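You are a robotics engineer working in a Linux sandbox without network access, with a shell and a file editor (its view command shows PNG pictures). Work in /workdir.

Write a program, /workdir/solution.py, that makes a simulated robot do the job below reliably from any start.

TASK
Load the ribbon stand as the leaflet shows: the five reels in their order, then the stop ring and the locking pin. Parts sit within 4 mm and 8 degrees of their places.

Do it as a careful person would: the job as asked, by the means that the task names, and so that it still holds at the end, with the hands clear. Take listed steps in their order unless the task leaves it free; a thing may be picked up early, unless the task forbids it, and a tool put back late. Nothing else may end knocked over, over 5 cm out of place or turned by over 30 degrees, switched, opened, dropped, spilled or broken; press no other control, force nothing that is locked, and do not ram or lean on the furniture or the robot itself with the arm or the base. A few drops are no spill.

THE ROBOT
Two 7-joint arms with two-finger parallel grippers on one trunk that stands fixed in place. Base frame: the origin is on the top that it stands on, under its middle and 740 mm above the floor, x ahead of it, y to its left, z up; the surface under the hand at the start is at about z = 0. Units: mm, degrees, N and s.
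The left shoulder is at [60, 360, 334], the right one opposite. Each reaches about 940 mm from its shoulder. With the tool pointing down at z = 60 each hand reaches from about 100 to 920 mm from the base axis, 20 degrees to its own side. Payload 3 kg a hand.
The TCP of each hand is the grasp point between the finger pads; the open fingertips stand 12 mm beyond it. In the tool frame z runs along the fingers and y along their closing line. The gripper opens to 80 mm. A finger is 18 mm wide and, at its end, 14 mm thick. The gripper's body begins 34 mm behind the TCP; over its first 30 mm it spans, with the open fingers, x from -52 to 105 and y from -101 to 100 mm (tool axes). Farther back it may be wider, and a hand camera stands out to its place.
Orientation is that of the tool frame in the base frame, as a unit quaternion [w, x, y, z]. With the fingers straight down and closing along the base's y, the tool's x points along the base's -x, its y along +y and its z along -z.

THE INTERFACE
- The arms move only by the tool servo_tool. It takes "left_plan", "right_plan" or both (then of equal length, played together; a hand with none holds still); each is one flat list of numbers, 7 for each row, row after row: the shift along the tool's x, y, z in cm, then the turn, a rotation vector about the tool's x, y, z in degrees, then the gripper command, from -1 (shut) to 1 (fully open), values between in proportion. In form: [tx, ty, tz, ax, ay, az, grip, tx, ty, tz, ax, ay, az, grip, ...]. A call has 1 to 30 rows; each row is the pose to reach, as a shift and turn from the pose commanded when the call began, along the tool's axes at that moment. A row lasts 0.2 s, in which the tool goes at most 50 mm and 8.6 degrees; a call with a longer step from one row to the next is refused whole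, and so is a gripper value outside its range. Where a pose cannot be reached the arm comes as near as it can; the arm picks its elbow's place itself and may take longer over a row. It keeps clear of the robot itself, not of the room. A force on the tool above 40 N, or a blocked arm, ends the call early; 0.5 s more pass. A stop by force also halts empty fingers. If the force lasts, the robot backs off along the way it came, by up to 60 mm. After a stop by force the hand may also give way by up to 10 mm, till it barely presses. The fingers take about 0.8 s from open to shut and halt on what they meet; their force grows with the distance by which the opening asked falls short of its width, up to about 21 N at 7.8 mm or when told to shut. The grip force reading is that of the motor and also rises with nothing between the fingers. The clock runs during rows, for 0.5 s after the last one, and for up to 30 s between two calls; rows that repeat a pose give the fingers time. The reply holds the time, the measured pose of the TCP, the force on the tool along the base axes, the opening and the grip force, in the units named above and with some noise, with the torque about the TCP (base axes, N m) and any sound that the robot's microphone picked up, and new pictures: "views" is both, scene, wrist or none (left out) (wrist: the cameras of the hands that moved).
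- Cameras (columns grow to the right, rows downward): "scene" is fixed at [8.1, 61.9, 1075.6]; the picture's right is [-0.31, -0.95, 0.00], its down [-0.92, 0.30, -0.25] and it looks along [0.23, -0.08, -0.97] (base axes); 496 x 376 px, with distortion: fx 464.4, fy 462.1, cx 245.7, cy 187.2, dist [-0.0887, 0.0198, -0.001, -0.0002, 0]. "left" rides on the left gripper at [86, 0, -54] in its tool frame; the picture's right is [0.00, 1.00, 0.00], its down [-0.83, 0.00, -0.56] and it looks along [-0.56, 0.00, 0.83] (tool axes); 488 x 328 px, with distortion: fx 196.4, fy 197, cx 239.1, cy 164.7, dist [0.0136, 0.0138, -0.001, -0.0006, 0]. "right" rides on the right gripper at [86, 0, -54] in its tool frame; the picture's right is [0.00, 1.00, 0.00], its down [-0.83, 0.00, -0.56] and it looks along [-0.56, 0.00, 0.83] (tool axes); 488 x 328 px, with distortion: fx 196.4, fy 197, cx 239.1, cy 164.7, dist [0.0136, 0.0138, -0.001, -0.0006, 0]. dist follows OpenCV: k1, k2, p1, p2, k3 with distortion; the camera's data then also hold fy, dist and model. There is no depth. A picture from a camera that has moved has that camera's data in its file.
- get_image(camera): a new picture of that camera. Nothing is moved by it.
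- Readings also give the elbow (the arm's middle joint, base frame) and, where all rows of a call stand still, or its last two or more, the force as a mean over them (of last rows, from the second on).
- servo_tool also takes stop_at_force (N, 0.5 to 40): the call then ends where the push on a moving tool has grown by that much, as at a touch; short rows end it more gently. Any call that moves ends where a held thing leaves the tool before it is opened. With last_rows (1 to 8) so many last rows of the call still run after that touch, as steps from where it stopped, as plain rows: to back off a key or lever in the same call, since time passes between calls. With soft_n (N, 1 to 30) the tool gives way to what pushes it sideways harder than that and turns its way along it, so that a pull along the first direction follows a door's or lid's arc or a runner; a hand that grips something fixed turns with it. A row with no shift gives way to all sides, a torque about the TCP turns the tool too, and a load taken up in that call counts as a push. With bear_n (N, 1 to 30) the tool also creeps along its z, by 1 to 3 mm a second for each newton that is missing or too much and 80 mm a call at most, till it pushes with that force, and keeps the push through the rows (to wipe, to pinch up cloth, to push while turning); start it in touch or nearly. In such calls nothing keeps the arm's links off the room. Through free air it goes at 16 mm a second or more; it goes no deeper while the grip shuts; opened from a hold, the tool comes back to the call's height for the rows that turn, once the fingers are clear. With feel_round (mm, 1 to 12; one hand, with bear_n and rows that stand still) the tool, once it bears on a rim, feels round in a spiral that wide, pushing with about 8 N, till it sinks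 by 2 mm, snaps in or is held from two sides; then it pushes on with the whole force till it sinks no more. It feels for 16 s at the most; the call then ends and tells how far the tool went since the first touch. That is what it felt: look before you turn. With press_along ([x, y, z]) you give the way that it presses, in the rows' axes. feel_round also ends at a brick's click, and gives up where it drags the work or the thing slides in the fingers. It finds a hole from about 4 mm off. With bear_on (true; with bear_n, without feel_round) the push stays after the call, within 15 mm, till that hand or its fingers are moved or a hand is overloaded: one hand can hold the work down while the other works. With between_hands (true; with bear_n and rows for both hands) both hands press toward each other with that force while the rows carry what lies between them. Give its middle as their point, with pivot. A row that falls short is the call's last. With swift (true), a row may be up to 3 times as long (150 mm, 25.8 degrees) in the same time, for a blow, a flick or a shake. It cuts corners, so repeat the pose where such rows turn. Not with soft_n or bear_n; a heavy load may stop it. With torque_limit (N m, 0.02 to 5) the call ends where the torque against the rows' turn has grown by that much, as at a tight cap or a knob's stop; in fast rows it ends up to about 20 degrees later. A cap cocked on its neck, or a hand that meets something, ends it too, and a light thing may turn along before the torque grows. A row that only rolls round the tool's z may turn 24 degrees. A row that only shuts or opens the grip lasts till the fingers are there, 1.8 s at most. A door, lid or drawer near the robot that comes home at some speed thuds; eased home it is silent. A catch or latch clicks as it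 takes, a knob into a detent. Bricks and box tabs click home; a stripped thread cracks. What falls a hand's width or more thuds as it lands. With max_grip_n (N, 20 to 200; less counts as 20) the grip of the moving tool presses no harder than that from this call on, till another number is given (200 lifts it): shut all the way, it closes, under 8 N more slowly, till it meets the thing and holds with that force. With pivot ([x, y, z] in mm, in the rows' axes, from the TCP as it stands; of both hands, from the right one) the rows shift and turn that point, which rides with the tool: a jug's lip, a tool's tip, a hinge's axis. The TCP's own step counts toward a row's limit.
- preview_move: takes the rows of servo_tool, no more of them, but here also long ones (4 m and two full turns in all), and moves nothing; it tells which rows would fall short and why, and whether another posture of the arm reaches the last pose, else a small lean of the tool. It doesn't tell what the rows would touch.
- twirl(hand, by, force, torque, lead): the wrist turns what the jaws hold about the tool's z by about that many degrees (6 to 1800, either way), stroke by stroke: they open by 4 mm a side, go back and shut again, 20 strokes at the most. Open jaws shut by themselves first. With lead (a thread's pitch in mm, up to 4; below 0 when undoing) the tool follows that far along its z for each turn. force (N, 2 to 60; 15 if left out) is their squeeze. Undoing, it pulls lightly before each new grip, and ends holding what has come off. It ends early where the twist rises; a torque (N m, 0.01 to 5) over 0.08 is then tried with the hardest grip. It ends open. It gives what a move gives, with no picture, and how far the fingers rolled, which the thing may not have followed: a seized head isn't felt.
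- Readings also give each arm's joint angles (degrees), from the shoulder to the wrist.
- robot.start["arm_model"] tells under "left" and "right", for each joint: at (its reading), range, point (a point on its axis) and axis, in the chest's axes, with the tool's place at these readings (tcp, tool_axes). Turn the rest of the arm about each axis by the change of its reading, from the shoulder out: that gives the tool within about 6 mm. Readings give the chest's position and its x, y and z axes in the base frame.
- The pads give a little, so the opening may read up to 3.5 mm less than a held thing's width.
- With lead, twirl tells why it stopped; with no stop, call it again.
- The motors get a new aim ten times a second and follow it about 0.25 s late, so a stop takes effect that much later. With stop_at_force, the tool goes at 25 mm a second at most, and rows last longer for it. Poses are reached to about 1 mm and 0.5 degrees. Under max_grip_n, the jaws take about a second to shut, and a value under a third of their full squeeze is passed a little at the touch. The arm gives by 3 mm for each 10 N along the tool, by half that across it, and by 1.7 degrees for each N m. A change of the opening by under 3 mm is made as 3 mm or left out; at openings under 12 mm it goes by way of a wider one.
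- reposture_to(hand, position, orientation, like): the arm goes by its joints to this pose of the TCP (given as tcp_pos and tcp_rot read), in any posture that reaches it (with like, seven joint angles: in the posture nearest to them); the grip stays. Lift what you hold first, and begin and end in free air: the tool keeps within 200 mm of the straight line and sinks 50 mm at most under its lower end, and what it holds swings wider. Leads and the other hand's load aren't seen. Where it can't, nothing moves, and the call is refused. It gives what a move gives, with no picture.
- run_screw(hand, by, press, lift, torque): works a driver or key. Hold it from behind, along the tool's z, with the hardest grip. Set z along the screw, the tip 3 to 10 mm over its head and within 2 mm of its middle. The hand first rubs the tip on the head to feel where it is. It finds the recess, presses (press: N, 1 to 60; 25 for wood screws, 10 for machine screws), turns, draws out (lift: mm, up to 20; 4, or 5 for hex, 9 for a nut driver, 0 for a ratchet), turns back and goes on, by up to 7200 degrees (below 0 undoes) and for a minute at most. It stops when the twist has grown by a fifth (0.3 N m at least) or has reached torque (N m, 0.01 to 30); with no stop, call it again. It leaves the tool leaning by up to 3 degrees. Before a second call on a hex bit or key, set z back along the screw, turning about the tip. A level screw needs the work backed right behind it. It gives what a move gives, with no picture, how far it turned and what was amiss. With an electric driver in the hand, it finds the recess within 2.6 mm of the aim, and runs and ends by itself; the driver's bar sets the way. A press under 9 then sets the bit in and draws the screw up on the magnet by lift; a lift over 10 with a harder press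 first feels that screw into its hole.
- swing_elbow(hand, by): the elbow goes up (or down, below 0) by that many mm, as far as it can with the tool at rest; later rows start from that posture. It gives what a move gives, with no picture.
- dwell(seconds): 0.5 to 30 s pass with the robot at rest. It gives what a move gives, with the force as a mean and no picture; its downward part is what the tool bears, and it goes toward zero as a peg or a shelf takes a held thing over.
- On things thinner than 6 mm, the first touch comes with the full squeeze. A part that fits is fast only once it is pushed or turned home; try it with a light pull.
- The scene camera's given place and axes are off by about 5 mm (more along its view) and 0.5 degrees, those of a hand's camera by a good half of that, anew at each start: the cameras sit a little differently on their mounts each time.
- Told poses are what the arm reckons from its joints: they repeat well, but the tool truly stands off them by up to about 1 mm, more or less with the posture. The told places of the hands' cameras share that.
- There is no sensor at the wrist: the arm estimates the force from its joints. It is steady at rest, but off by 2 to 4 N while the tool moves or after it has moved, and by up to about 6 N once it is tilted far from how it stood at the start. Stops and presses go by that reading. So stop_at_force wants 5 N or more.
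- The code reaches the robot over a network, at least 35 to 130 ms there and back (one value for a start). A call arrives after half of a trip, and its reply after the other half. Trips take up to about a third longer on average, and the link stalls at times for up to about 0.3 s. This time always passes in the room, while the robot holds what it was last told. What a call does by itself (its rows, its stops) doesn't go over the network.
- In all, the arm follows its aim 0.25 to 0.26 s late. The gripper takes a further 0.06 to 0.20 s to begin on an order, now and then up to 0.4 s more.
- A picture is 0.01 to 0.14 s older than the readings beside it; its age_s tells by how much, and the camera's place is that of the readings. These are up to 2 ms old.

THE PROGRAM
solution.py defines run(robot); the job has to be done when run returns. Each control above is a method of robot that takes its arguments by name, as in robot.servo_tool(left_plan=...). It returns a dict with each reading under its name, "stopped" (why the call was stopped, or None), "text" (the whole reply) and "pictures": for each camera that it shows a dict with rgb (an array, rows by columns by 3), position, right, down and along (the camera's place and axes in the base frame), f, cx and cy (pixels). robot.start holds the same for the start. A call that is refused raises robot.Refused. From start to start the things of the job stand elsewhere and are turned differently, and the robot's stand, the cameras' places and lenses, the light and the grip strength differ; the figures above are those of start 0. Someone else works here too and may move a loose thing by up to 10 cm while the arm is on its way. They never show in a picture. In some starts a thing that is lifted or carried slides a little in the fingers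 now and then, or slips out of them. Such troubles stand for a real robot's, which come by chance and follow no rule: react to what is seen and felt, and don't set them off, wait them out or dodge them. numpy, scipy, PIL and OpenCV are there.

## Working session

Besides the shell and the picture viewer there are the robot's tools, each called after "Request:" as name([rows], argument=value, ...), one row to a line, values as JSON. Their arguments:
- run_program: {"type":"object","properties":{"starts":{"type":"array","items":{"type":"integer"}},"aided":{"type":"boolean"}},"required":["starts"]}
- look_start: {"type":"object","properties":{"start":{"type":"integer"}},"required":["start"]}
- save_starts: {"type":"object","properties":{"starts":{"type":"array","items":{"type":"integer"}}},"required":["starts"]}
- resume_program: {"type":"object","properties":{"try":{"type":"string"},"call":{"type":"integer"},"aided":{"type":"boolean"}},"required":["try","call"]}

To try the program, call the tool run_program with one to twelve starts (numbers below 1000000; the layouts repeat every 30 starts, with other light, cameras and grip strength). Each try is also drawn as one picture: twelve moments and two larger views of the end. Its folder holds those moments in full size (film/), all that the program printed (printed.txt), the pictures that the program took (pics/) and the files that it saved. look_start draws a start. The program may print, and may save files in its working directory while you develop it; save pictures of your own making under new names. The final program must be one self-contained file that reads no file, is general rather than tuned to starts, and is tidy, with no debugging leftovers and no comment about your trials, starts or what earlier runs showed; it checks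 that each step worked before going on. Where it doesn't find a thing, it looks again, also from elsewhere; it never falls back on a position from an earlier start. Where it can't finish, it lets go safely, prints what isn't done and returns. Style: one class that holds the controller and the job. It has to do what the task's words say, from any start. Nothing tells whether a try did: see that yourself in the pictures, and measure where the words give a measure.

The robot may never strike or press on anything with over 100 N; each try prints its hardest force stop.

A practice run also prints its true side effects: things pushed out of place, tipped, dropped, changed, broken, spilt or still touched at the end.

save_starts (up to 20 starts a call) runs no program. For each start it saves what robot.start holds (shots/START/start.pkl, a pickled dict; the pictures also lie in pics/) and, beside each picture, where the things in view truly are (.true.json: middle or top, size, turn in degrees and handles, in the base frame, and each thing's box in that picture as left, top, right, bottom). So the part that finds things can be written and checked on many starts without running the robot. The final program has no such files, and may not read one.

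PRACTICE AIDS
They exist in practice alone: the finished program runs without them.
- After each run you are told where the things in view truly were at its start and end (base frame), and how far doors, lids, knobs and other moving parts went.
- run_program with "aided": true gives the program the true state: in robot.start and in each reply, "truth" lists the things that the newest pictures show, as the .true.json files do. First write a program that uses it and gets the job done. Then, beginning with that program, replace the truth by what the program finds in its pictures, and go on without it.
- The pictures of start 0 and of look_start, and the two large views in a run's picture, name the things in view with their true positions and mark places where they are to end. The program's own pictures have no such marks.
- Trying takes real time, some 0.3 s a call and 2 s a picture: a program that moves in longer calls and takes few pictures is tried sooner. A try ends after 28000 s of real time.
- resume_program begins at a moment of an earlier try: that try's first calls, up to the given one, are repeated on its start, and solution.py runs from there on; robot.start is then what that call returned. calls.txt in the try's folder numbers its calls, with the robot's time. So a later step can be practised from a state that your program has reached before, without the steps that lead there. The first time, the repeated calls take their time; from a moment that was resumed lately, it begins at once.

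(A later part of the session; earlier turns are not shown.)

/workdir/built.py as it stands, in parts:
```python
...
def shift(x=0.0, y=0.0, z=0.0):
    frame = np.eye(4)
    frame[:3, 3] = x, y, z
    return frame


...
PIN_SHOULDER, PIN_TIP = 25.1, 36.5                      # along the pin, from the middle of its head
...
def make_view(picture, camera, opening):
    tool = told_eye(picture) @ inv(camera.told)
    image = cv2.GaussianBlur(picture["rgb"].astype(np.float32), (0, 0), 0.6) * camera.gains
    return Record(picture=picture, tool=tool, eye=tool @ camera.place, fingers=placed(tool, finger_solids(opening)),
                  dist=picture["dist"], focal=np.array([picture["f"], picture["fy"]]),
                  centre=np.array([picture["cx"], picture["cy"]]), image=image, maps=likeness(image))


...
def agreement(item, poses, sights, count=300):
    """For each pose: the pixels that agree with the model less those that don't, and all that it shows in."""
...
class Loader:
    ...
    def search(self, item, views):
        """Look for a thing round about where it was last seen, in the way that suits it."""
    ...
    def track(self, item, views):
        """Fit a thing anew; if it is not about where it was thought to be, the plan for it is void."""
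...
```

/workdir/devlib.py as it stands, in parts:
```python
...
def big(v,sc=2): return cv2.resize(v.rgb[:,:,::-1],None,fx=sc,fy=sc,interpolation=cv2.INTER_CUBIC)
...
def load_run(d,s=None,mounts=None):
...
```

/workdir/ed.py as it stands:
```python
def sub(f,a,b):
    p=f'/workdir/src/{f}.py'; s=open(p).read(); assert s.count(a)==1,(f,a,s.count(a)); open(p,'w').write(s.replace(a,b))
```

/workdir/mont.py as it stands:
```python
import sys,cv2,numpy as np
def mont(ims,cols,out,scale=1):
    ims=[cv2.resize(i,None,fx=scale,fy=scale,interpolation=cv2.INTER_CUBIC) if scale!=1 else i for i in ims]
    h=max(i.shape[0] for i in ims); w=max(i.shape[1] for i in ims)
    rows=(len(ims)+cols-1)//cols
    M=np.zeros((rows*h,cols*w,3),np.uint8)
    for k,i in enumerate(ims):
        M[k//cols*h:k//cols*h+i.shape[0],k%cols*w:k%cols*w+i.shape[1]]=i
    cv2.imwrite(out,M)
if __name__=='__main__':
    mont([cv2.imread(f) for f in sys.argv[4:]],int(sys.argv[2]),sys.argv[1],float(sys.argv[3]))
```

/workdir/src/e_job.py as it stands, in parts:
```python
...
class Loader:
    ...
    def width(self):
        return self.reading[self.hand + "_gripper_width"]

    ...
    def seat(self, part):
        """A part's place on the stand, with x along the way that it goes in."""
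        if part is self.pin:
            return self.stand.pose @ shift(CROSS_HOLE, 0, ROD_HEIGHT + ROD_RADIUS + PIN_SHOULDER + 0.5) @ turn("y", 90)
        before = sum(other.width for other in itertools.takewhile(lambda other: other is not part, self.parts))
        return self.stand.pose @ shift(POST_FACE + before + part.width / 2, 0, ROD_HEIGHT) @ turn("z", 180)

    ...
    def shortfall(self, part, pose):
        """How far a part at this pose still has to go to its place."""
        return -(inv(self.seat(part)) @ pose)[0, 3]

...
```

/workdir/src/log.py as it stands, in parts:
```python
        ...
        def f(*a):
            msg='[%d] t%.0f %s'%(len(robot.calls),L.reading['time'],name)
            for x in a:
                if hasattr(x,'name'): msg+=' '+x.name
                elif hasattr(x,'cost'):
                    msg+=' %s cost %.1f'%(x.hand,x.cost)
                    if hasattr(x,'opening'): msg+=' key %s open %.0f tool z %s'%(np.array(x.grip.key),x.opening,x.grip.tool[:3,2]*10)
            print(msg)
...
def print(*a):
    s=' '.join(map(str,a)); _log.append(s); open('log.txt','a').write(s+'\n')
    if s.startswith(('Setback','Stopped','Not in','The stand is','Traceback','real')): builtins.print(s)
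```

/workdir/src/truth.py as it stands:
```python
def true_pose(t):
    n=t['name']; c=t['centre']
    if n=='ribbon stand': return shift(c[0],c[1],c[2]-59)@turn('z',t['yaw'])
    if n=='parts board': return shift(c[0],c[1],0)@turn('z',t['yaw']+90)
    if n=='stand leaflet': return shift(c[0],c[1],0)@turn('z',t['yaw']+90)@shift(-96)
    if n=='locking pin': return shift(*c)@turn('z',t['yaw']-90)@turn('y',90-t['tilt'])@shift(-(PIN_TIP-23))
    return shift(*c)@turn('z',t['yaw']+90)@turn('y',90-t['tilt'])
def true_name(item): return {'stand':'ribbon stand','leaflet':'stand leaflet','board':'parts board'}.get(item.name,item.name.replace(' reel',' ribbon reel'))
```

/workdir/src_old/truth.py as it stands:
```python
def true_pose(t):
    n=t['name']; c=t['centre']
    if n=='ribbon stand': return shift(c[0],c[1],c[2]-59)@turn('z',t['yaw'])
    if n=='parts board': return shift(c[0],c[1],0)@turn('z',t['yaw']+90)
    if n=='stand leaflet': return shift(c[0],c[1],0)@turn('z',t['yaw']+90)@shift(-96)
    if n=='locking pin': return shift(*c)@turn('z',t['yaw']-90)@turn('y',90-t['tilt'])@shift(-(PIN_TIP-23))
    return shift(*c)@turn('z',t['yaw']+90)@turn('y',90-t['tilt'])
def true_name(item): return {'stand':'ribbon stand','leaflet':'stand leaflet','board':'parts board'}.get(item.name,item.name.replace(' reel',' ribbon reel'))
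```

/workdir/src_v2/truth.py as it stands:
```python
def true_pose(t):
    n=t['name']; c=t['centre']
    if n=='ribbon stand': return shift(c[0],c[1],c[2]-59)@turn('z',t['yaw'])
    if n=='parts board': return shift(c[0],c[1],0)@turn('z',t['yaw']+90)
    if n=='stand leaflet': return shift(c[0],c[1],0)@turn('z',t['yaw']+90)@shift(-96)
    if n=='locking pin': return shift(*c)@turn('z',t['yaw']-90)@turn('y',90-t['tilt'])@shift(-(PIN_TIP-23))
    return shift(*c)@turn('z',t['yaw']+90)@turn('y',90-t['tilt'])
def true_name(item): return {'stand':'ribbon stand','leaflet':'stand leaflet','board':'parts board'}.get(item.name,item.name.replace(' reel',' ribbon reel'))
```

```bash
cd /workdir && for s in 58 43; do echo == $s; grep -v "^   \[.*\(held\|rod\|furn\) " runs/023_start$s/log.txt | cut -c1-190 | awk '/blue reel|locking pin|Setback|stopped|survey|set_down|drag|glide STOP/' | tail -42; done
```

```text
== 58
[4] t8 survey
   [13] loose* blue reel n4 share 0.74 ratio 0.44 area 1032 [0.7, 0.74, 0.72, 0.67] ERR[-4.  -3.4 -0.4] tilt 90.0/90
   [13] loose* locking pin n4 share 0.91 ratio 0.55 area 292 [0.86, 0.91, 0.77, 0.66] ERR[-1.2 -0.7 -3.4] tilt 0.0/0
   [35] glide STOP left [ 0.  -0.2 -8.7] force [-1.6 -2.4  0.8]
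   [44] glide STOP left [ 4.8  0.3 -0.3] force [-0.9 -0.6 -0.2]
   [68] glide STOP left [-0.5  0.3 -9. ] force [-0.5 -2.7  1.9]
   [77] glide STOP left [ 4.6  0.3 -0.1] force [-3.3 -2.   0.1]
   [101] glide STOP left [ 0.   0.2 -8.9] force [-0.1 -1.5 -1.1]
   [110] glide STOP left [4.7 0.  0.6] force [-1.3 -3.3  0.6]
   [134] glide STOP left [ 0.2  0.3 -8.9] force [-1.6 -1.9  0.5]
   [143] glide STOP left [ 3.6  0.4 -0.1] force [-1.6  0.7  0.3]
[148] t254 pick blue reel left cost 6.7 key [270  20] open 42 tool z [-3.4  0.2 -9.4]
   [153] loose blue reel n1 share 0.82 ratio 0.77 area 1733 [0.76, 0.82, 0.77, 0.82] d[-4.6  3.6 -1.   0.   0.  -0.2] ERR[-0.1  1.  -1.4] tilt 90.0/90
   [155] loose blue reel n2 share 0.83 ratio 0.79 area 4917 [0.83, 0.82, 0.82, 0.82] d[ 0.   0.2  0.5 -0.   0.1 -0.1] ERR[ 0.1  0.9 -0.8] tilt 89.9/90
   [157] loose blue reel n3 share 0.80 ratio 0.66 area 13307 [0.8, 0.81, 0.81, 0.81] d[ 0.   0.3  0.2 -0.  -0.1  0.1] ERR[ 0.4  0.9 -0.6] tilt 90.0/90
[162] t295 set_down
   [167] glide STOP left [  0.4   1.4 -12.5] force [ 1.  -0.8  1.7]
[170] t312 pick blue reel left cost 0.6 key [0 0] open 72 tool z [ -0.  -0. -10.]
   [173] loose blue reel n1 share 0.91 ratio 0.65 area 1924 [0.91, 0.91, 0.9, 0.88] d[-1.4 -2.3  1.6  0.   0.2  0.1] ERR[0.3 2.  1.8] tilt 89.8/90
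   [175] loose blue reel n2 share 0.91 ratio 0.59 area 7000 [0.91, 0.91, 0.91, 0.91] d[ 0.6 -0.  -1.5 -0.   0.2  0. ] ERR[0.3 1.4 0.4] tilt 89.6/90
   [177] loose blue reel n3 share 0.91 ratio 0.46 area 20536 [0.91, 0.91, 0.91, 0.91] d[-0.  -0.   0.1 -0.  -0.   0. ] ERR[0.3 1.4 0.4] tilt 89.6/90
[182] t332 hang blue reel left cost 0.2
   [190] glide STOP left [-1.  -0.1 -9.1] force [-2.  -2.1  0.5]
[193] t350 push_home blue reel
   [199] glide STOP left [5.6 0.1 0.2] force [-2.6 -1.9  0.1]
[201] t362 push_home blue reel
   [223] glide STOP left [ 0.5  0.2 -8.1] force [-3.1  0.2  0.5]
   [230] glide STOP left [  2.8   0.3 -15.7] force [-1.5 -1.2  0.8]
Setback: the hand met something on its way.
   [234] glide STOP left [  0.4   0.8 -15.9] force [ 0.7 -1.9  2. ]
Setback: the hand met something on its way.
   [239] glide STOP left [  1.1  -0.2 -15.7] force [ 0.8 -1.8  2.6]
Setback: the hand met something on its way.
[252] t438 pick locking pin right cost 4.5 key [75  0] open 36 tool z [ 0.6  2.5 -9.7]
   [258] loose locking pin n1 share 0.96 ratio 0.57 area 437 [0.96, 0.96, 0.98, 0.96] d[ 0.4 -0.5 -2.8 -0.   0.  -0. ] ERR[ 1.   1.1 -3.8] tilt 0.0/0
   [260] loose locking pin n2 share 0.87 ratio 0.64 area 1328 [0.87, 0.9, 0.87, 0.76] d[-2.5  1.1 -0.4  0.   0.   0. ] ERR[ 0.4  0.  -1.3] tilt 0.0/0
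   [262] loose locking pin n3 share 0.78 ratio 0.70 area 3323 [0.78, 0.76, 0.78, 0.73] d[-0.9 -0.9  0.4  0.   0.   0. ] ERR[-0.1 -0.8 -0.4] tilt 0.0/0
   [275] glide STOP left [ 0.8  0.3 -2.7] force [-0.8  1.   1.5]
[278] t483 push_home locking pin
== 43
   [188] loose blue reel n2 share 0.87 ratio 0.59 area 7885 [0.87, 0.87, 0.88, 0.88] d[-0.2  0.1 -1.  -0.  -0.3 -0.1] ERR[ 0.9 -0.5  0.3] tilt 90.6/90
   [190] loose blue reel n3 share 0.85 ratio 0.51 area 24074 [0.85, 0.84, 0.85, 0.85] d[ 0.3 -0.   1.  -0.   0.3 -0. ] ERR[ 1.1 -0.3  1.3] tilt 90.3/90
[195] t342 hang blue reel left cost 0.4
   [203] glide STOP left [ 0.2  0.  -9. ] force [ 1.9 -1.6 -1.2]
[206] t362 push_home blue reel
   [212] glide STOP left [-3.5  1.2 -0.7] force [ 3.1 -1.6 -1. ]
[214] t374 push_home blue reel
   [239] glide STOP left [-0.6  0.1 -7.9] force [-1.3 -0.4 -0.8]
   [248] glide STOP left [-3.4  1.3  0. ] force [ 0.9 -0.9 -2.6]
[253] t429 pick locking pin left cost 6.8 key [30  0] open 36 tool z [-5.   0.6 -8.7]
   [259] loose locking pin n1 share 0.91 ratio 0.90 area 307 [0.91, 0.91, 0.89, 0.64] d[-2.1 -0.7 -2.1  0.  -0.  -1.3] ERR[-1.  -0.  -0.4] tilt 90.0/90
   [261] loose locking pin n2 share 0.42 ratio -0.35 area 1316 [0.42, 0.42, 0.43, 0.43] REJECTED
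   [261] loose locking pin n1 share 0.00 ratio -0.73 area 1022 [0.0, 0.0, 0.0, 0.0] REJECTED
   [261] loose* locking pin n1 share 0.83 ratio 0.91 area 1020 [0.83, 0.84, 0.61, 0.8] ERR[-10.1   4.2  -0.1] tilt 90.0/89
Setback: the locking pin has moved.
[263] t449 pick locking pin right cost 4.7 key [350   0] open 36 tool z [  0.   0. -10.]
   [269] loose locking pin n1 share 0.37 ratio -0.48 area 371 [0.22, 0.37, 0.21, 0.33] REJECTED
   [269] loose locking pin n1 share 0.33 ratio -0.58 area 374 [0.22, 0.32, 0.21, 0.37] REJECTED
   [269] loose* locking pin n1 share 0.93 ratio 0.90 area 335 [0.93, 0.93, 0.88, 0.55] ERR[-0.1 -0.5 -0.4] tilt 90.0/90
Setback: the locking pin has moved.
[269] t485 drag locking pin right cost 8.5 key [180 -15] open 13 tool z [ 2.5 -0.8 -9.7]
   [272] loose locking pin n1 share 0.93 ratio 0.89 area 452 [0.93, 0.89, 0.91, 0.9] d[ 0.2  0.1  0.6 -0.  -0.  -0.3] ERR[-0.3 -0.5  0.1] tilt 90.0/90
   [274] loose locking pin n2 share 0.89 ratio 0.85 area 1248 [0.89, 0.9, 0.9, 0.9] d[ 0.6 -0.2  1.   0.  -0.1  0.4] ERR[-0.8 -0.2  1.1] tilt 90.1/90
   [276] loose locking pin n3 share 0.86 ratio 0.76 area 2613 [0.86, 0.86, 0.88, 0.87] d[-0.4 -0.1 -0.7  0.   0.   0.3] ERR[-0.5 -0.3  0.4] tilt 90.1/90
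   [278] glide STOP left [ 0.  -0.7 -7.7] force [-0.6  0.4  1.7]
[281] t539 pick locking pin left cost 1.9 key [180   0] open 35 tool z [ -0.  -0. -10.]
   [289] loose locking pin n1 share 0.00 ratio -0.71 area 377 [0.0, 0.0, 0.0, 0.0] REJECTED
   [289] loose locking pin n1 share 0.00 ratio -0.71 area 377 [0.0, 0.0, 0.0, 0.0] REJECTED
   [289] loose* locking pin n1 share 0.86 ratio 0.89 area 399 [0.61, 0.86, 0.7, 0.75] ERR[ 1.  -0.7 -0.4] tilt 90.0/90
Setback: the locking pin has moved.
[289] t582 pick locking pin right cost 7.6 key [350  20] open 36 tool z [ 2.8 -2.  -9.4]
   [297] loose locking pin n1 share 0.93 ratio 0.92 area 546 [0.93, 0.93, 0.94, 0.93] d[ 1.3 -0.4  0.   0.   0.   1.1] ERR[-0.1 -0.  -0.4] tilt 90.0/90
   [299] loose locking pin n2 share 0.95 ratio 0.84 area 1538 [0.95, 0.94, 0.95, 0.94] d[ 0.2  0.   0.3 -0.  -0.1  0.1] ERR[-0.3  0.  -0. ] tilt 90.0/90
   [301] loose locking pin n3 share 0.90 ratio 0.74 area 3582 [0.9, 0.9, 0.9, 0.91] d[ 0.2  0.1  0.1 -0.   0.1 -0.1] ERR[-0.5  0.1  0.1] tilt 90.0/90
[306] t640 set_down
   [309] glide STOP left [  0.4  -0.6 -10.6] force [-1.8  0.1 -0.3]
[312] t656 pick locking pin left cost 8.5 key [35  0] open 36 tool z [-4.  -4.1 -8.2]
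   [318] loose locking pin n1 share 0.97 ratio 0.88 area 297 [0.97, 0.97, 0.97, 0.96] d[-0.6  1.1 -0.1  0.  -0.  -0.4] ERR[-0.7 -2.3 -0.4] tilt 90.0/90
   [320] loose locking pin n2 share 0.85 ratio 0.94 area 1291 [0.85, 0.85, 0.84, 0.85] d[-0.5 -0.7  0.  -0.   0.  -0.6] ERR[-0.9 -1.3 -0.4] tilt 90.0/90
   [322] loose locking pin n3 share 0.79 ratio 0.95 area 3707 [0.79, 0.79, 0.78, 0.77] d[-0.1 -0.   0.9  0.  -0.  -0.9] ERR[-1.1 -1.1  0.4] tilt 90.0/90
   [338] glide STOP left [-0.4 -0.  -2.9] force [1.5 0.6 1.3]
[341] t706 push_home locking pin
```

```bash
cd /workdir && cat q6.py; for s in 33 37 44; do echo == $s; grep "Setback\|^\[\|stopped" runs/023_start$s/log.txt | cut -c1-170 | grep -A6 -B2 Setback; done
```

```text
from devlib import *
np.set_printoptions(suppress=True,linewidth=190,precision=1)
d,s,a,b=map(int,sys.argv[1:5]); st,C=calls_of(d,s); name=sys.argv[5] if len(sys.argv)>5 else 'locking pin'
for i,(n,k,r) in enumerate(C[a-1:b],a):
    if isinstance(r,str): print(i,n,r); continue
    t=[x for x in r.get('truth') or [] if x['name']==name]; t=' %s yaw %s tilt %s'%(t[0]['centre'],t[0]['yaw'],t[0]['tilt']) if t else ''
    if n=='get_image': print(i,'image',t); continue
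    h='left' if 'left_plan' in k or k.get('hand')=='left' else 'right'
    print(i,n[:5],h,np.array(r[h+'_tcp_pos']),'w',r[h+'_gripper_width'],'f',r[h+'_finger_force'],np.array(r[h+'_ft_force']),(r['stopped'] or '')[:60],t)
== 33
[267] t497 pick locking pin left cost 8.2 key [40  0] open 36 tool z [ 0.  -6.4 -7.7]
  [282] stopped: stopped in row 4 (left hand): the held thing left the tool; the commanded pose is now the measured one
Setback: the locking pin slipped out of the fingers.
[282] t525 survey
[293] t541 pick locking pin left cost 7.9 key [45  0] open 36 tool z [-0.3  7.1 -7.1]
[306] t567 insert_pin left cost 2.1
[319] t585 release
[322] t588 push_home locking pin
[325] t592 clear_away
== 37
[165] t295 set_down
  [169] stopped: stopped in row 18 (right hand): the held thing left the tool; the commanded pose is now the measured one
Setback: the blue reel slipped out of the fingers.
[170] t307 survey
[183] t328 pick blue reel left cost 1.5 key [0 0] open 72 tool z [  0.  -0. -10.]
[195] t351 hang blue reel left cost 0.6
[203] t367 release
[206] t370 push_home blue reel
[215] t384 push_home blue reel
--
[253] t435 drag locking pin right cost 8.2 key [0 0] open 13 tool z [ -0.  -0. -10.]
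[268] t494 pick locking pin right cost 1.8 key [0 0] open 35 tool z [ -0.  -0. -10.]
Setback: the locking pin has moved.
[272] t528 pick locking pin right cost 3.5 key [0 0] open 29 tool z [ -0.  -0. -10.]
[284] t575 set_down
[289] t590 release
[292] t594 pick locking pin right cost 7.4 key [40  0] open 36 tool z [ 4.5  4.5 -7.7]
[306] t617 insert_pin right cost 2.0
[315] t632 release
== 44
[13] t18 pick red reel left cost 2.6 key [ 12 180] open 72 tool z [ 0.1 -2.1 -9.8]
  [25] stopped: stopped in row 3 (left hand): the held thing left the tool; the commanded pose is now the measured one
Setback: the red reel slipped out of the fingers.
[27] t53 survey
[38] t70 pick red reel right cost 8.7 key [150 -50] open 72 tool z [-7.4  1.8 -6.4]
[50] t121 set_down
[54] t137 release
[57] t141 pick red reel left cost 2.9 key [0 0] open 72 tool z [-2.1 -0.  -9.8]
  [72] stopped: stopped in row 1 (left hand): the held thing left the tool; the commanded pose is now the measured one
Setback: the red reel slipped out of the fingers.
[73] t170 survey
[86] t187 pick red reel left cost 11.5 key [ 45 180] open 72 tool z [-3.7  6.  -7.1]
[100] t241 hang red reel left cost 5.2
[109] t259 release
[112] t263 push_home red reel
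[121] t282 push_home red reel
```

```bash
cd /workdir && export OMP_NUM_THREADS=1 && grep -n "" runs/023_start58/log.txt | sed -n '/stop ring left/,$p' | cut -c1-200 | head -40; python3 q6.py 23 58 221 251 "stop ring"
```

```text
117:[204] t364 pick stop ring left cost 4.5 key [0 0] open 46 tool z [-2.   0.4 -9.8]
118:   [207] loose stop ring n1 share 0.96 ratio 0.95 area 577 [0.96, 0.95, 0.96, 0.89] d[-1.6  0.6  0.4  0.   0.   0.5] ERR[-0.1 -0.2 -2.7] tilt 90.0/90
119:   [207] furn stand n1 share 0.64 ratio 0.88 area 10572 [0.64, 0.55] d[ 0.2 -1.7 -0.6  0.  -0.1  0.4] ERR[1.2 2.7 0.7] yaw 0.7
120:   [209] loose stop ring n2 share 0.91 ratio 0.97 area 2012 [0.91, 0.9, 0.94, 0.94] d[-1.1  0.3  2.5 -0.  -0.   1.2] ERR[ 0.4  0.9 -0.1] tilt 90.0/90
121:   [211] loose stop ring n3 share 0.93 ratio 0.94 area 5459 [0.93, 0.92, 0.93, 0.93] d[-0.2  0.1  0.3 -0.   0.   0.3] ERR[0.5 1.  0.2] tilt 89.9/90
122:[216] t384 hang stop ring left cost 0.2
123:   [218] held stop ring n1 share 0.96 ratio 0.94 area 3495 [0.96, 0.96] d[-1.3  0.1 -0.4 -0.  -0.5 -0.1] ERR[ 0.2  0.2 -0.3] tilt 91.1/90
124:   [218] furn stand n1 share 0.95 ratio 0.59 area 21581 [0.95, 0.36] d[ 0.5 -0.2  1.  -0.   0.3 -0. ] ERR[1.  1.2 1. ] yaw 0.3
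125:   [220] held stop ring n1 share 0.96 ratio 0.90 area 3345 [0.96, 0.96] d[ 0.1 -0.   0.1 -0.  -0.2 -0.2] ERR[ 0.1  0.3 -0.5] tilt 90.6/90
126:   [220] furn stand n2 share 0.89 ratio 0.61 area 79398 [0.89, 0.1] d[ 0.3 -0.   0.9 -0.   0.2 -0. ] ERR[0.9 1.2 0.9] yaw 0.3
127:   [222] glide ok left [ 0.1  0.1 -0.6] force [-2.3  0.3 -0.4]
128:   [223] glide STOP left [ 0.5  0.2 -8.1] force [-3.1  0.2  0.5]
129:[223] t396 release
130:[226] t399 push_home stop ring
131:   [229] furn stand n1 share 0.91 ratio 0.44 area 24046 [0.91, 0.54] d[ 0.3  1.1  1.2 -0.   0.2  0.8] ERR[0.5 1.1 1.2] yaw 0.1
132:   [229] rod stop ring n1 share 0.75 ratio 0.51 area 718 [0.75, 0.66] seat[-3.2  0.   0.  -0.  -0.2  0. ] ERR[13.2  1.3  0.2] tilt 90.4/90
133:   [230] glide STOP left [  2.8   0.3 -15.7] force [-1.5 -1.2  0.8]
134:Setback: the hand met something on its way.
135:[231] t406 push_home stop ring
136:   [233] furn stand n1 share 0.83 ratio 0.42 area 26364 [0.83, 0.58] d[ 0.3 -0.2  1.   0.   0.2 -0. ] ERR[0.3 1.3 1. ] yaw 0.1
137:   [233] rod stop ring n1 share 0.56 ratio 0.62 area 620 [0.56, 0.54] seat[-4.2 -0.1  0.  -0.  -0.2 -0.3] ERR[12.1  1.3  0. ] tilt 90.4/90
138:   [234] glide STOP left [  0.4   0.8 -15.9] force [ 0.7 -1.9  2. ]
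139:Setback: the hand met something on its way.
140:[235] t412 push_home stop ring
141:   [238] furn stand n1 share 0.84 ratio 0.42 area 25711 [0.84, 0.38] d[ 0.2  0.4  1.  -0.   0.2 -0. ] ERR[0.2 0.9 1. ] yaw 0.1
142:   [238] rod stop ring n1 share 0.71 ratio 0.64 area 500 [0.71, 0.43] seat[-3.2  0.3  0.  -0.   0.  -0.2] ERR[12.9  1.3  0.1] tilt 90.1/90
143:   [239] glide STOP left [  1.1  -0.2 -15.7] force [ 0.8 -1.8  2.6]
144:Setback: the hand met something on its way.
145:[240] t419 push_home stop ring
146:   [243] furn stand n1 share 0.81 ratio 0.58 area 16167 [0.81, 0.81] d[ 0.2  0.1  1.  -0.   0.4  0. ] ERR[-0.3  0.8  1. ] yaw 0.1
147:   [243] rod stop ring n1 share 0.88 ratio 0.92 area 1035 [0.34, 0.88] seat[-16.4   0.    0.5  -0.    0.1  -0.1] ERR[-0.8  0.2  0.3] tilt 90.3/90
148:   [246] glide ok left [2.5 0.2 0.1] force [-5.3 -1.  -0.7]
149:[249] t436 push_home stop ring
150:   [252] furn stand n1 share 0.87 ratio 0.60 area 16571 [0.87, 0.88] d[-0.3  0.1  0.8  0.   0.4  0. ] ERR[-0.   0.7  0.8] yaw 0.1
151:   [252] rod stop ring n1 share 1.00 ratio 0.82 area 920 [1.0, 1.0] seat[-0.8 -0.1  0.3 -0.   0.1  0. ] ERR[-1.  -0.1  0.9] tilt 90.3/90
152:[252] t438 pick locking pin right cost 4.5 key [75  0] open 36 tool z [ 0.6  2.5 -9.7]
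153:   [258] loose locking pin n1 share 0.96 ratio 0.57 area 437 [0.96, 0.96, 0.98, 0.96] d[ 0.4 -0.5 -2.8 -0.   0.  -0. ] ERR[ 1.   1.1 -3.8] tilt 0.0/0
154:   [260] loose locking pin n2 share 0.87 ratio 0.64 area 1328 [0.87, 0.9, 0.87, 0.76] d[-2.5  1.1 -0.4  0.   0.   0. ] ERR[ 0.4  0.  -1.3] tilt 0.0/0
155:   [262] loose locking pin n3 share 0.78 ratio 0.70 area 3323 [0.78, 0.76, 0.78, 0.73] d[-0.9 -0.9  0.4  0.   0.   0. ] ERR[-0.1 -0.8 -0.4] tilt 0.0/0
156:[267] t465 insert_pin right cost 3.0
221 servo left [ 241.  -156.4  102.7] w 35.3 f 37.2 [-1.8 -0.6  0.7]   [239.0, -157.0, 96.0] yaw -89.0 tilt 90
222 servo left [ 264.8 -155.5  103.3] w 35.3 f 36.7 [-2.3  0.3 -0.4]   [263.0, -156.0, 96.0] yaw -89.0 tilt 90
223 servo left [ 264.3 -155.7  102.4] w 35.3 f 37.2 [-3.1  0.2  0.5] stopped in row 3 (left hand): the force on the tool changed   [263.0, -156.0, 96.0] yaw -89.0 tilt 90
224 servo left [ 264.8 -155.6  102.4] w 43.4 f 0.0 [-0.2 -1.1 -1.3]   [263.0, -158.0, 96.0] yaw -87.0 tilt 90
225 servo left [ 264.3 -155.8  135.3] w 43.4 f 0.1 [ 0.1 -0.5  0.8]   [263.0, -158.0, 96.0] yaw -87.0 tilt 90
226 servo left [ 264.  -155.4  174.3] w 43.4 f 0.1 [-0.9 -0.8  0.2]   [263.0, -158.0, 96.0] yaw -87.0 tilt 90
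227 repos left [ 239.7 -156.4  174.9] w 43.4 f 0.0 [-0.4 -1.  -0.7]   [263.0, -158.0, 96.0] yaw -87.0 tilt 90
228 servo left [ 239.7 -156.4  174.8] w 22.4 f 0.1 [-0.5 -0.9 -0.7]   [263.0, -158.0, 96.0] yaw -87.0 tilt 90
229 image  [263.0, -158.0, 96.0] yaw -87.0 tilt 90
230 servo left [ 250.4 -158.3  121.8] w 22.4 f 0.1 [-1.5 -1.2  0.8] stopped in row 14 (left hand): the force on the tool changed  [263.0, -158.0, 96.0] yaw -87.0 tilt 90
231 servo left [ 250.4 -156.7  174.8] w 22.4 f 0.1 [-0.3 -2.9 -0.4]   [263.0, -158.0, 96.0] yaw -87.0 tilt 90
232 servo left [ 250.1 -156.9  174.8] w 22.4 f 0.0 [-0.7 -2.7  0.1]   [263.0, -158.0, 96.0] yaw -87.0 tilt 90
233 image  [263.0, -158.0, 96.0] yaw -87.0 tilt 90
234 servo left [ 251.7 -158.6  121.8] w 22.4 f 0.4 [ 0.7 -1.9  2. ] stopped in row 13 (left hand): the force on the tool changed  [263.0, -158.0, 96.0] yaw -86.0 tilt 90
235 servo left [ 251.6 -157.8  174.6] w 22.4 f 0.0 [-2.6 -2.9  0.9]   [263.0, -158.0, 96.0] yaw -87.0 tilt 90
236 repos left [ 252.5 -158.1  175.2] w 22.4 f 0.1 [ 0.7 -1.7 -1.6]   [263.0, -158.0, 96.0] yaw -87.0 tilt 90
237 servo left [ 252.4 -158.1  175.2] w 22.4 f 0.0 [ 0.7 -1.7 -1.6]   [263.0, -158.0, 96.0] yaw -87.0 tilt 90
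238 image  [263.0, -158.0, 96.0] yaw -87.0 tilt 90
239 servo left [ 251.8 -158.   121.7] w 22.4 f 0.0 [ 0.8 -1.8  2.6] stopped in row 13 (left hand): the force on the tool changed  [263.0, -158.0, 96.0] yaw -87.0 tilt 90
240 servo left [ 252.2 -157.9  175.3] w 22.4 f 0.1 [-1.6 -0.9  0.8]   [263.0, -158.0, 96.0] yaw -87.0 tilt 90
241 repos left [ 253.5 -158.2  174.7] w 22.4 f 0.0 [-2.4 -1.1 -0.5]   [263.0, -158.0, 96.0] yaw -87.0 tilt 90
242 servo left [ 253.5 -158.2  174.7] w 22.4 f 0.0 [-2.3 -1.1 -0.6]   [263.0, -158.0, 96.0] yaw -87.0 tilt 90
243 image  [263.0, -158.0, 96.0] yaw -87.0 tilt 90
244 servo left [ 237.9 -158.7  106.1] w 22.4 f 0.0 [-0.7 -1.6  1.7]   [263.0, -158.0, 96.0] yaw -87.0 tilt 90
245 servo left [ 259.9 -158.1  105.2] w 22.4 f 0.1 [-1.  -1.1  0.9]   [275.0, -158.0, 96.0] yaw -86.0 tilt 90
246 servo left [ 264.  -157.8  105.6] w 22.4 f 0.5 [-5.3 -1.  -0.7]   [279.0, -157.0, 96.0] yaw -88.0 tilt 90
247 servo left [ 258.6 -158.   106.4] w 22.4 f 0.1 [-0.5 -1.7  0. ]   [279.0, -157.0, 95.0] yaw -87.0 tilt 90
248 servo left [ 255.7 -157.7  104.7] w 22.4 f 0.1 [ 0.4 -1.6  0.5]   [279.0, -157.0, 95.0] yaw -87.0 tilt 90
249 servo left [ 256.3 -157.8  176.2] w 22.4 f 0.0 [-0.2 -1.4 -0.3]   [279.0, -157.0, 95.0] yaw -87.0 tilt 90
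250 repos left [ 256.2 -157.8  174.7] w 22.4 f 0.2 [ 0.2 -0.7  0. ]   [279.0, -157.0, 95.0] yaw -87.0 tilt 90
251 servo left [ 256.2 -157.9  175.1] w 22.4 f 0.0 [ 1.  -1.6 -1.2]   [279.0, -157.0, 95.0] yaw -87.0 tilt 90
```

```bash
cd /workdir && export OMP_NUM_THREADS=1 && python3 q6.py 23 43 250 300
```

```text
250 servo right [385.6 -91.2 174.8] w 22.4 f 0.1 [-1.3  0.1 -1.6]   [423.0, 202.0, 10.0] yaw 80.0 tilt 90
251 repos right [386.4 -91.9 174.8] w 22.4 f 0.0 [-1.1  0.2 -2.1]   [423.0, 202.0, 10.0] yaw 80.0 tilt 90
252 servo right [386.4 -91.8 174.8] w 22.4 f 0.0 [-1.1  0.1 -2.2]   [423.0, 202.0, 10.0] yaw 80.0 tilt 90
253 image  [423.0, 202.0, 10.0] yaw 80.0 tilt 90
254 repos right [ 446.  -206.5  463.6] w 22.4 f 0.1 [-1.1  1.3 -2.8]   [423.0, 202.0, 10.0] yaw 80.0 tilt 90
255 repos right [ 250.  -360.   696.5] w 22.4 f 0.1 [-0.7 -0.1 -1. ]   [423.0, 202.0, 10.0] yaw 80.0 tilt 90
256 repos left [461.4 277.4 476.3] w 21.7 f 0.0 [ 0.  -0.8 -1. ]   [423.0, 202.0, 10.0] yaw 80.0 tilt 90
257 repos left [463.5 195.5 175.1] w 21.7 f 0.2 [ 2.  -0.1 -1.5]   [423.0, 202.0, 10.0] yaw 80.0 tilt 90
258 servo left [462.4 196.1 175.6] w 35.7 f 0.0 [ 1.7  0.  -1.6]   [423.0, 202.0, 10.0] yaw 80.0 tilt 90
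259 image  [423.0, 202.0, 10.0] yaw 80.0 tilt 90
260 servo left [466.2 194.3  63.2] w 35.7 f 0.1 [ 1.1 -0.1 -0.1]   [478.0, 177.0, 10.0] yaw 78.0 tilt 90
261 image  [485.0, 175.0, 10.0] yaw 77.0 tilt 89
262 servo left [465.1 195.6  63.8] w 35.7 f 0.2 [ 1.5 -0.4 -0.8]   [502.0, 169.0, 10.0] yaw 73.0 tilt 90
263 servo left [466.1 195.5 175.2] w 35.7 f 0.0 [ 0.   0.6 -1.1]   [502.0, 169.0, 10.0] yaw 73.0 tilt 90
264 repos left [462.5 278.5 476.9] w 35.7 f 0.0 [ 0.5 -0.3 -0.9]   [502.0, 169.0, 10.0] yaw 73.0 tilt 90
265 repos left [249.4 360.4 696.3] w 35.7 f 0.1 [ 2.  -1.  -0.2]   [502.0, 169.0, 10.0] yaw 73.0 tilt 90
266 repos right [ 532.4 -131.1  523. ] w 22.4 f 0.0 [-0.4 -0.1 -0.9]   [502.0, 169.0, 10.0] yaw 73.0 tilt 90
267 repos right [485.4 177.7 174.5] w 22.4 f 0.0 [-1.2  0.  -0.8]   [502.0, 169.0, 10.0] yaw 73.0 tilt 90
268 servo right [485.5 177.5 174.7] w 36.5 f 0.1 [-1.1 -0.3 -0.6]   [502.0, 169.0, 10.0] yaw 73.0 tilt 90
269 image  [502.0, 169.0, 10.0] yaw 73.0 tilt 90
270 repos right [491.3 172.  175. ] w 36.5 f 0.1 [-0.8  0.  -0.4]   [502.0, 169.0, 10.0] yaw 73.0 tilt 90
271 servo right [491.2 172.1 175. ] w 13.3 f 0.0 [-0.8 -0.1 -0.5]   [502.0, 169.0, 10.0] yaw 73.0 tilt 90
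272 image  [502.0, 169.0, 10.0] yaw 73.0 tilt 90
273 servo right [490.8 172.   85.2] w 13.3 f 0.1 [-0.4  0.1  0.2]   [502.0, 169.0, 10.0] yaw 73.0 tilt 90
274 image  [502.0, 169.0, 10.0] yaw 73.0 tilt 90
275 servo right [504.  168.1  32.2] w 13.3 f 0.0 [-0.3 -0.1  0.9]   [502.0, 169.0, 10.0] yaw 73.0 tilt 90
276 image  [502.0, 169.0, 10.0] yaw 73.0 tilt 90
277 servo right [503.9 168.1  32.4] w 13.3 f 0.1 [ 0.1 -0.2  0.8]   [502.0, 169.0, 10.0] yaw 73.0 tilt 90
278 servo right [503.9 168.8  28.1] w 12.9 f 1.0 [-0.6  0.4  1.7] stopped in row 9 (right hand): the force on the tool changed  [503.0, 169.0, 10.0] yaw 72.0 tilt 90
279 servo right [531.6 253.5  28.5] w 12.5 f 0.1 [-1.  -1.1 -0.8]   [516.0, 197.0, 10.0] yaw -115.0 tilt 90
280 servo right [531.8 252.7  57.9] w 12.5 f 0.0 [-0.8  0.5 -1.6]   [516.0, 197.0, 10.0] yaw -115.0 tilt 90
281 servo right [530.9 253.2 175.4] w 12.5 f 0.1 [-1.1  0.6 -0.7]   [516.0, 197.0, 10.0] yaw -115.0 tilt 90
282 repos right [557.9  38.4 553.1] w 12.5 f 0.1 [-0.8  1.2 -1.2]   [516.0, 197.0, 10.0] yaw -115.0 tilt 90
283 repos right [ 341.5 -119.3  733. ] w 12.5 f 0.0 [ 0.2 -0.5 -0.6]   [516.0, 197.0, 10.0] yaw -115.0 tilt 90
284 repos right [ 250.  -360.2  696.3] w 12.5 f 0.0 [-0.8  0.4 -1.2]   [516.0, 197.0, 10.0] yaw -115.0 tilt 90
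285 repos left [478.3 318.7 508.2] w 35.7 f 0.1 [1.6 0.4 0.1]   [516.0, 197.0, 10.0] yaw -115.0 tilt 90
286 repos left [540.8 259.9 249.9] w 35.7 f 0.0 [ 1.  -1.4 -1.2]   [516.0, 197.0, 10.0] yaw -115.0 tilt 90
287 repos left [542.  248.4 174.6] w 35.7 f 0.0 [ 0.6 -0.4 -1.3]   [516.0, 197.0, 10.0] yaw -115.0 tilt 90
288 servo left [542.  248.6 174.9] w 35.7 f 0.0 [ 0.3 -0.4 -1.2]   [516.0, 197.0, 10.0] yaw -115.0 tilt 90
289 image  [516.0, 197.0, 10.0] yaw -115.0 tilt 90
290 repos left [510.8 277.9 192.4] w 35.7 f 0.0 [ 1.1  0.3 -1.4]   [516.0, 197.0, 10.0] yaw -115.0 tilt 90
291 repos left [480.3 317.4 478.4] w 35.7 f 0.1 [ 1.7 -0.8 -2.7]   [516.0, 197.0, 10.0] yaw -115.0 tilt 90
292 repos left [249.9 359.8 696.3] w 35.7 f 0.1 [ 1.5  0.  -0.6]   [516.0, 197.0, 10.0] yaw -115.0 tilt 90
293 repos right [ 386.  -311.6  678.8] w 12.5 f 0.0 [-1.4  0.1 -0.6]   [516.0, 197.0, 10.0] yaw -115.0 tilt 90
294 repos right [576.2 -62.2 481.4] w 12.5 f 0.0 [-1.9 -0.6  0.2]   [516.0, 197.0, 10.0] yaw -115.0 tilt 90
295 repos right [514.  201.3 175.4] w 12.5 f 0.1 [-0.6  0.2  0. ]   [516.0, 197.0, 10.0] yaw -115.0 tilt 90
296 servo right [513.8 201.2 175.2] w 36.5 f 0.0 [-0.1 -0.7 -0.2]   [516.0, 197.0, 10.0] yaw -115.0 tilt 90
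297 image  [516.0, 197.0, 10.0] yaw -115.0 tilt 90
298 servo right [513.  202.3  67.1] w 36.5 f 0.1 [-0.7  0.6  1.1]   [516.0, 197.0, 10.0] yaw -115.0 tilt 90
299 image  [516.0, 197.0, 10.0] yaw -115.0 tilt 90
300 servo right [527.9 191.3  15.5] w 36.5 f 0.1 [-1.2 -1.   1.9]   [516.0, 197.0, 10.0] yaw -115.0 tilt 90
```

```bash
cd /workdir && export OMP_NUM_THREADS=1 && cat > r2.py <<'E'
from devlib import *
V=load_run(23,58)
ims=[big(v,2) for v in V if v.call in (229,233,243,252)]
cv2.imwrite('v/r2.png',np.vstack([np.hstack(ims[:2]),np.hstack(ims[2:])]))
E
python3 r2.py
```

```text
(no output)
```

View /workdir/v/r2.png

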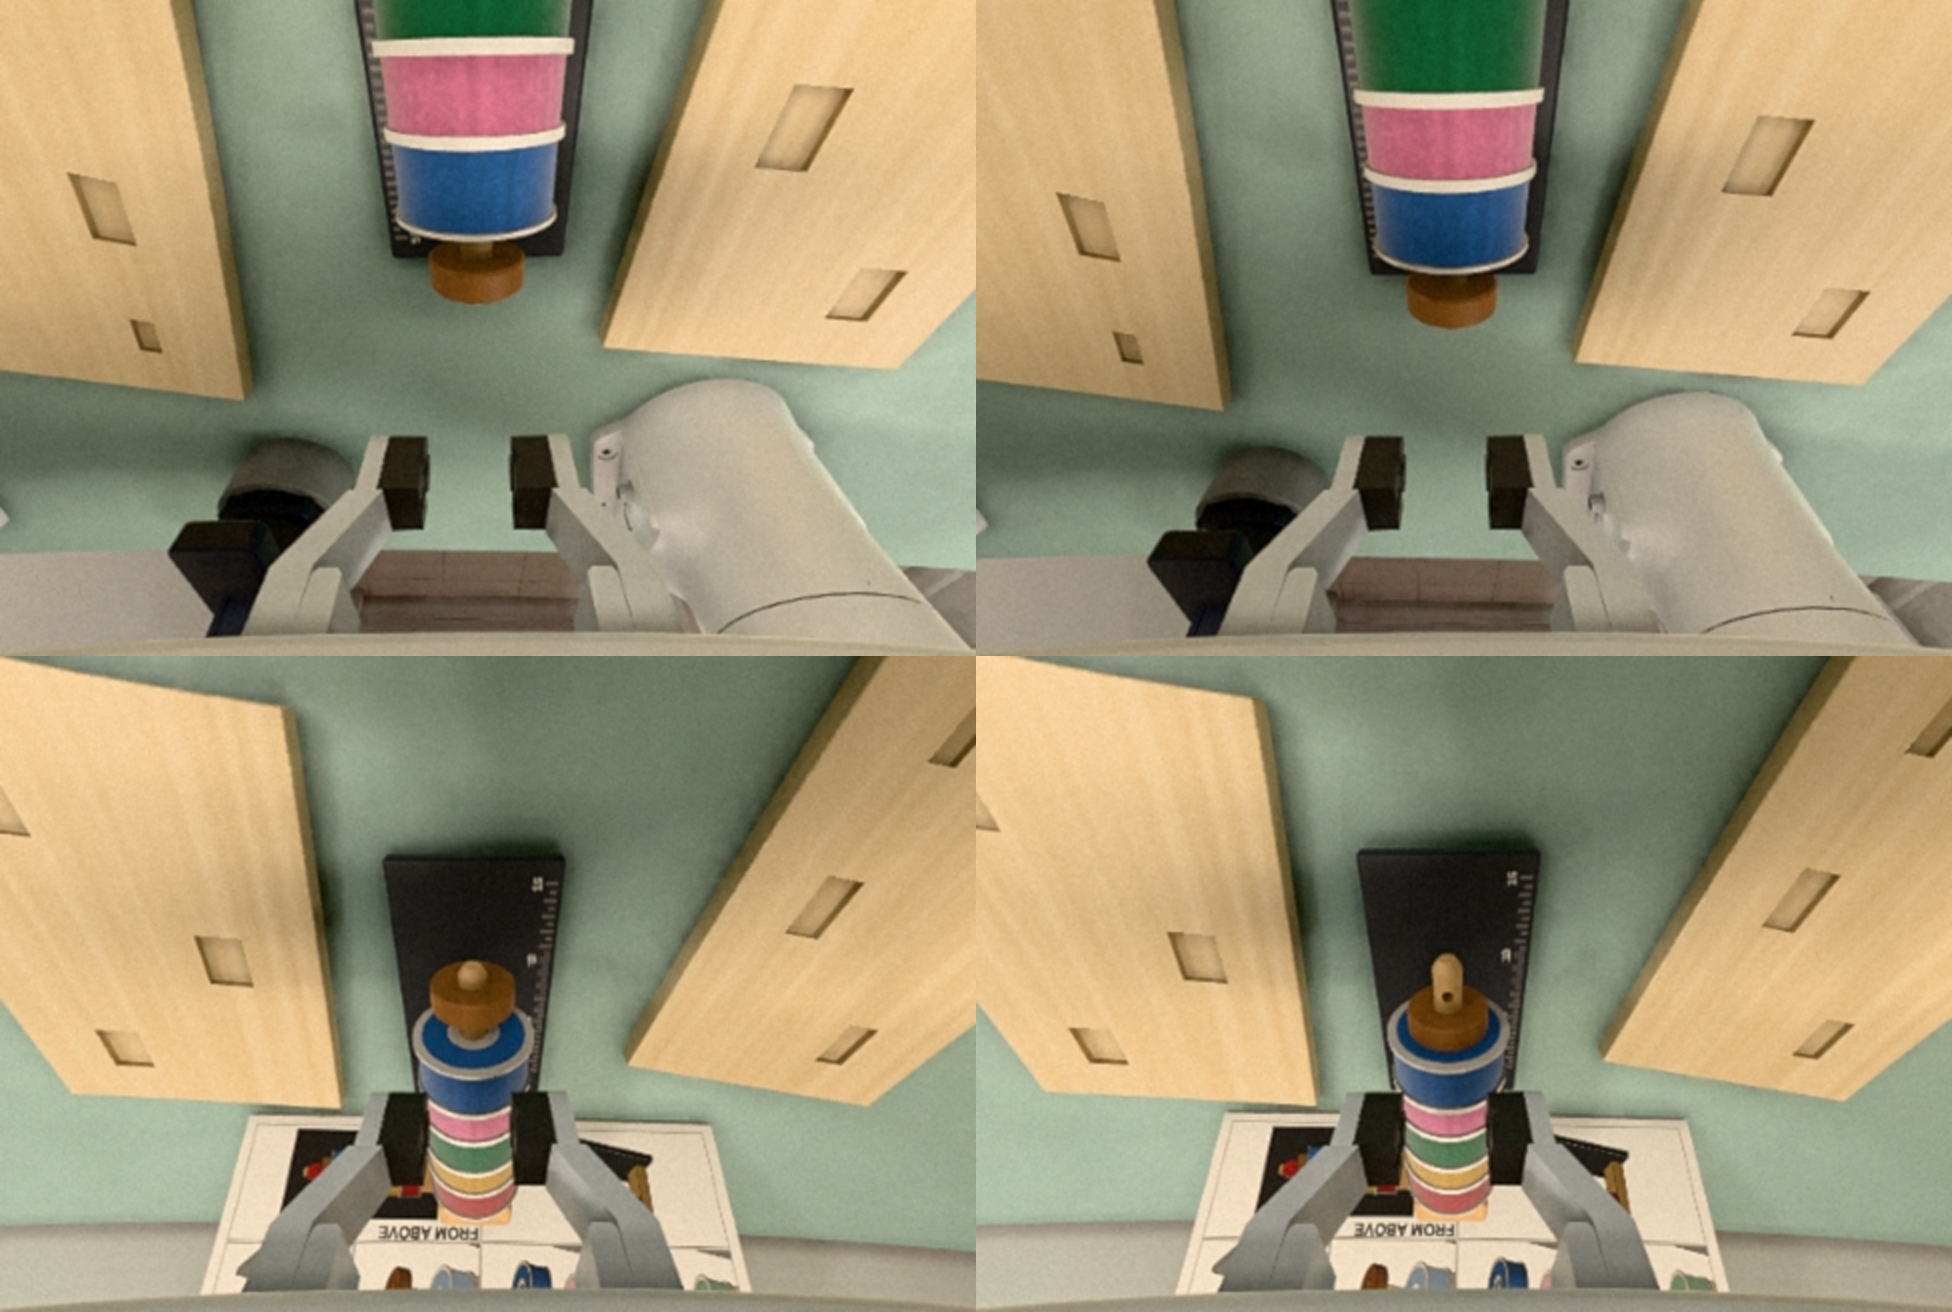

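```bash
cd /workdir && export OMP_NUM_THREADS=1 OPENBLAS_NUM_THREADS=1 && ls runs | tail -30 | tr '\n' ' '; ls runs/021_start33; cat > r3.py <<'E'
from devlib import *
np.set_printoptions(suppress=True,linewidth=190,precision=1)
import __main__
def restored(path,call):
    st,C=pickle.load(open(path+'/calls.pkl','rb')); S=pickle.load(open(path+'/states.pkl','rb')); return st,C,S
errs=[]
for path in sorted(sum([glob.glob('/workdir/runs/%s_start*'%r) for r in sys.argv[1].split(',')],[])):
    if not os.path.exists(path+'/states.pkl'): continue
    st,C,S=restored(path,0); keys=sorted(S)
    for k,nk in zip(keys,keys[1:]+[len(C)]):
        d=S[k]; part=next((p for p in d['parts'] if not p.home),None)
        if part is None or not part.on_rod or d['stale'] or d['load']: continue
        im=[i for i in range(k,nk) if C[i][0]=='get_image']
        if not im: continue
        i=im[0]; rep=C[i][2]; h=C[i][1]['camera']
        L=Loader(Record(start=st)); vars(L).update({a:b for a,b in d.items() if a!='overview'}); L.hand=h; L.reading=C[i-1][2]
        v=make_view(rep['pictures'][h],L.cameras[h],L.width())
        T={t['name']:t for t in rep['truth']}
        try:
            L.track(L.stand,[v]); P=L.search(part,[v])
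        except RuntimeError as e: print(path[-11:],i+1,e); continue
        if P is None: print(path[-11:],i+1,part.name,'REJECTED',L.last); continue
        c=(P@shift(PIN_TIP-23))[:3,3] if part is L.pin else P[:3,3]
        e=(c-T[true_name(part)]['centre'])@L.seat(part)[:3,0]
        errs.append((e,L.last[0],L.last[1]))
        if abs(e)>2.5 or L.last[0]<0.6 or L.last[1]<0.4: print(path[-11:],i+1,part.name,'short %.1f err %.1f'%(L.shortfall(part,P),e),np.array(L.last[:3]),L.last[3])
errs=np.array(errs); print(len(errs),'rms',errs[:,0].std(),'max',np.abs(errs[:,0]).max(),'min share',errs[:,1].min(),'min ratio',errs[:,2].min())
E
(python3 r3.py 023 > f1.txt 2>&1 & python3 r3.py 020,021 > f2.txt 2>&1; wait); cat f1.txt f2.txt
```

```text
016_start11 016_start2 017_start0 018_start0 019_start0 020_start32 020_start33 020_start37 020_start38 020_start44 020_start51 020_start52 020_start59 021_start30 021_start33 021_start34 021_start36 021_start49 021_start51 021_start52 021_start57 022_start0 023_start33 023_start37 023_start38 023_start43 023_start44 023_start47 023_start50 023_start58 calls.pkl
calls.txt
film
film.png
log.txt
pics
printed.txt
solution.py
states.pkl
world.pkl
023_start33 236 stop ring short 15.3 err 0.8 [   0.6    0.7 1232.3] [np.float64(0.3), np.float64(0.57)]
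023_start33 244 stop ring short -0.4 err 0.7 [  0.8   0.4 246.3] [np.float64(0.77), np.float64(0.77)]
023_start37 253 stop ring short 2.1 err -1.2 [  0.5   0.2 588. ] [np.float64(0.55), np.float64(0.55)]
023_start38 282 locking pin short 2.8 err -3.1 [  0.6   0.7 805.1] [np.float64(0.64), np.float64(0.66)]
023_start44 303 stop ring short -0.2 err -0.9 [  0.9   0.4 336.1] [np.float64(0.95), np.float64(0.94)]
023_start58 229 stop ring short 3.2 err 13.3 [  0.8   0.5 718.3] [np.float64(0.75), np.float64(0.69)]
023_start58 233 stop ring short 4.2 err 12.2 [  0.6   0.6 620.4] [np.float64(0.56), np.float64(0.54)]
023_start58 238 stop ring short 3.2 err 13.0 [  0.7   0.6 500.6] [np.float64(0.71), np.float64(0.43)]
107 rms 2.2327804373651863 max 13.255516182847389 min share 0.5454545454545454 min ratio 0.17251168455309165
021_start30 214 stop ring short 1.3 err -1.5 [  0.5   0.6 498.2] [np.float64(0.55), np.float64(0.64)]
021_start52 243 stop ring short 2.0 err -1.2 [  0.6   0.4 507.5] [np.float64(0.57), np.float64(0.57)]
97 rms 0.733910804599551 max 2.1488844119208053 min share 0.5454545454545454 min ratio 0.392066775411438
```

```bash
cd /workdir && export OMP_NUM_THREADS=1 OPENBLAS_NUM_THREADS=1 && python3 - <<'E'
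from ed import sub
sub('f_job',"""        pose, share = fits[np.argmax(np.array([share for _, share in fits]) - np.linspace(0, 0.1, len(fits)))]
""","""        poses, shares = map(np.array, zip(*fits))
        agree = agreement(item, poses, sights)[0]
        best = np.argmax(shares - np.linspace(0, 0.1, len(fits)) - (agree < 0.75 * agree.max()))
        pose, share = poses[best], shares[best]
""")
sub('f_job',"[round(f[1], 2) for f in fits])","[round(float(f[1]), 2) for f in fits]+agree.round().tolist())")
sub('e_job',"""            tips = [(abs(roll) / 15 + abs(pitch - 12) / 20,
""","""            hidden = 2 * (part.radius < self.parts[0].radius)       # from the post's side, behind the reels
            tips = [(abs(roll) / 15 + abs(pitch - 12) / 20 + hidden * (side == 0),
""")
E
(python3 r3.py 023 > f1.txt 2>&1 & python3 r3.py 020,021 > f2.txt 2>&1; wait); cat f1.txt f2.txt
```

```text
023_start33 236 stop ring short 15.3 err 0.8 [   0.6    0.7 1232.3] [0.3, 0.57, 331.0, 819.0]
023_start33 244 stop ring short -0.4 err 0.7 [  0.8   0.4 246.3] [0.77, 0.77, 88.0, 88.0]
023_start37 253 stop ring short 2.1 err -1.2 [  0.5   0.2 588. ] [0.55, 0.55, 101.0, 95.0]
023_start38 282 locking pin short 2.8 err -3.1 [  0.6   0.7 805.1] [0.64, 0.66, 556.0, 717.0]
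023_start44 303 stop ring short -0.2 err -0.9 [  0.9   0.4 336.1] [0.95, 0.94, 118.0, 120.0]
023_start58 233 stop ring short 15.3 err 1.0 [   0.5    0.8 1063. ] [0.56, 0.54, 382.0, 817.0]
023_start58 238 stop ring short 15.1 err 1.1 [  0.4   0.8 984.5] [0.71, 0.43, 320.0, 825.0]
107 rms 0.8283313575092088 max 3.05511596043006 min share 0.43478260869565216 min ratio 0.17251168455309165
021_start30 214 stop ring short 1.3 err -1.5 [  0.5   0.6 498.2] [0.55, 0.64, 308.0, 308.0]
021_start52 243 stop ring short 2.0 err -1.2 [  0.6   0.4 507.5] [0.57, 0.57, 199.0, 191.0]
97 rms 0.733910804599551 max 2.1488844119208053 min share 0.5454545454545454 min ratio 0.392066775411438
```

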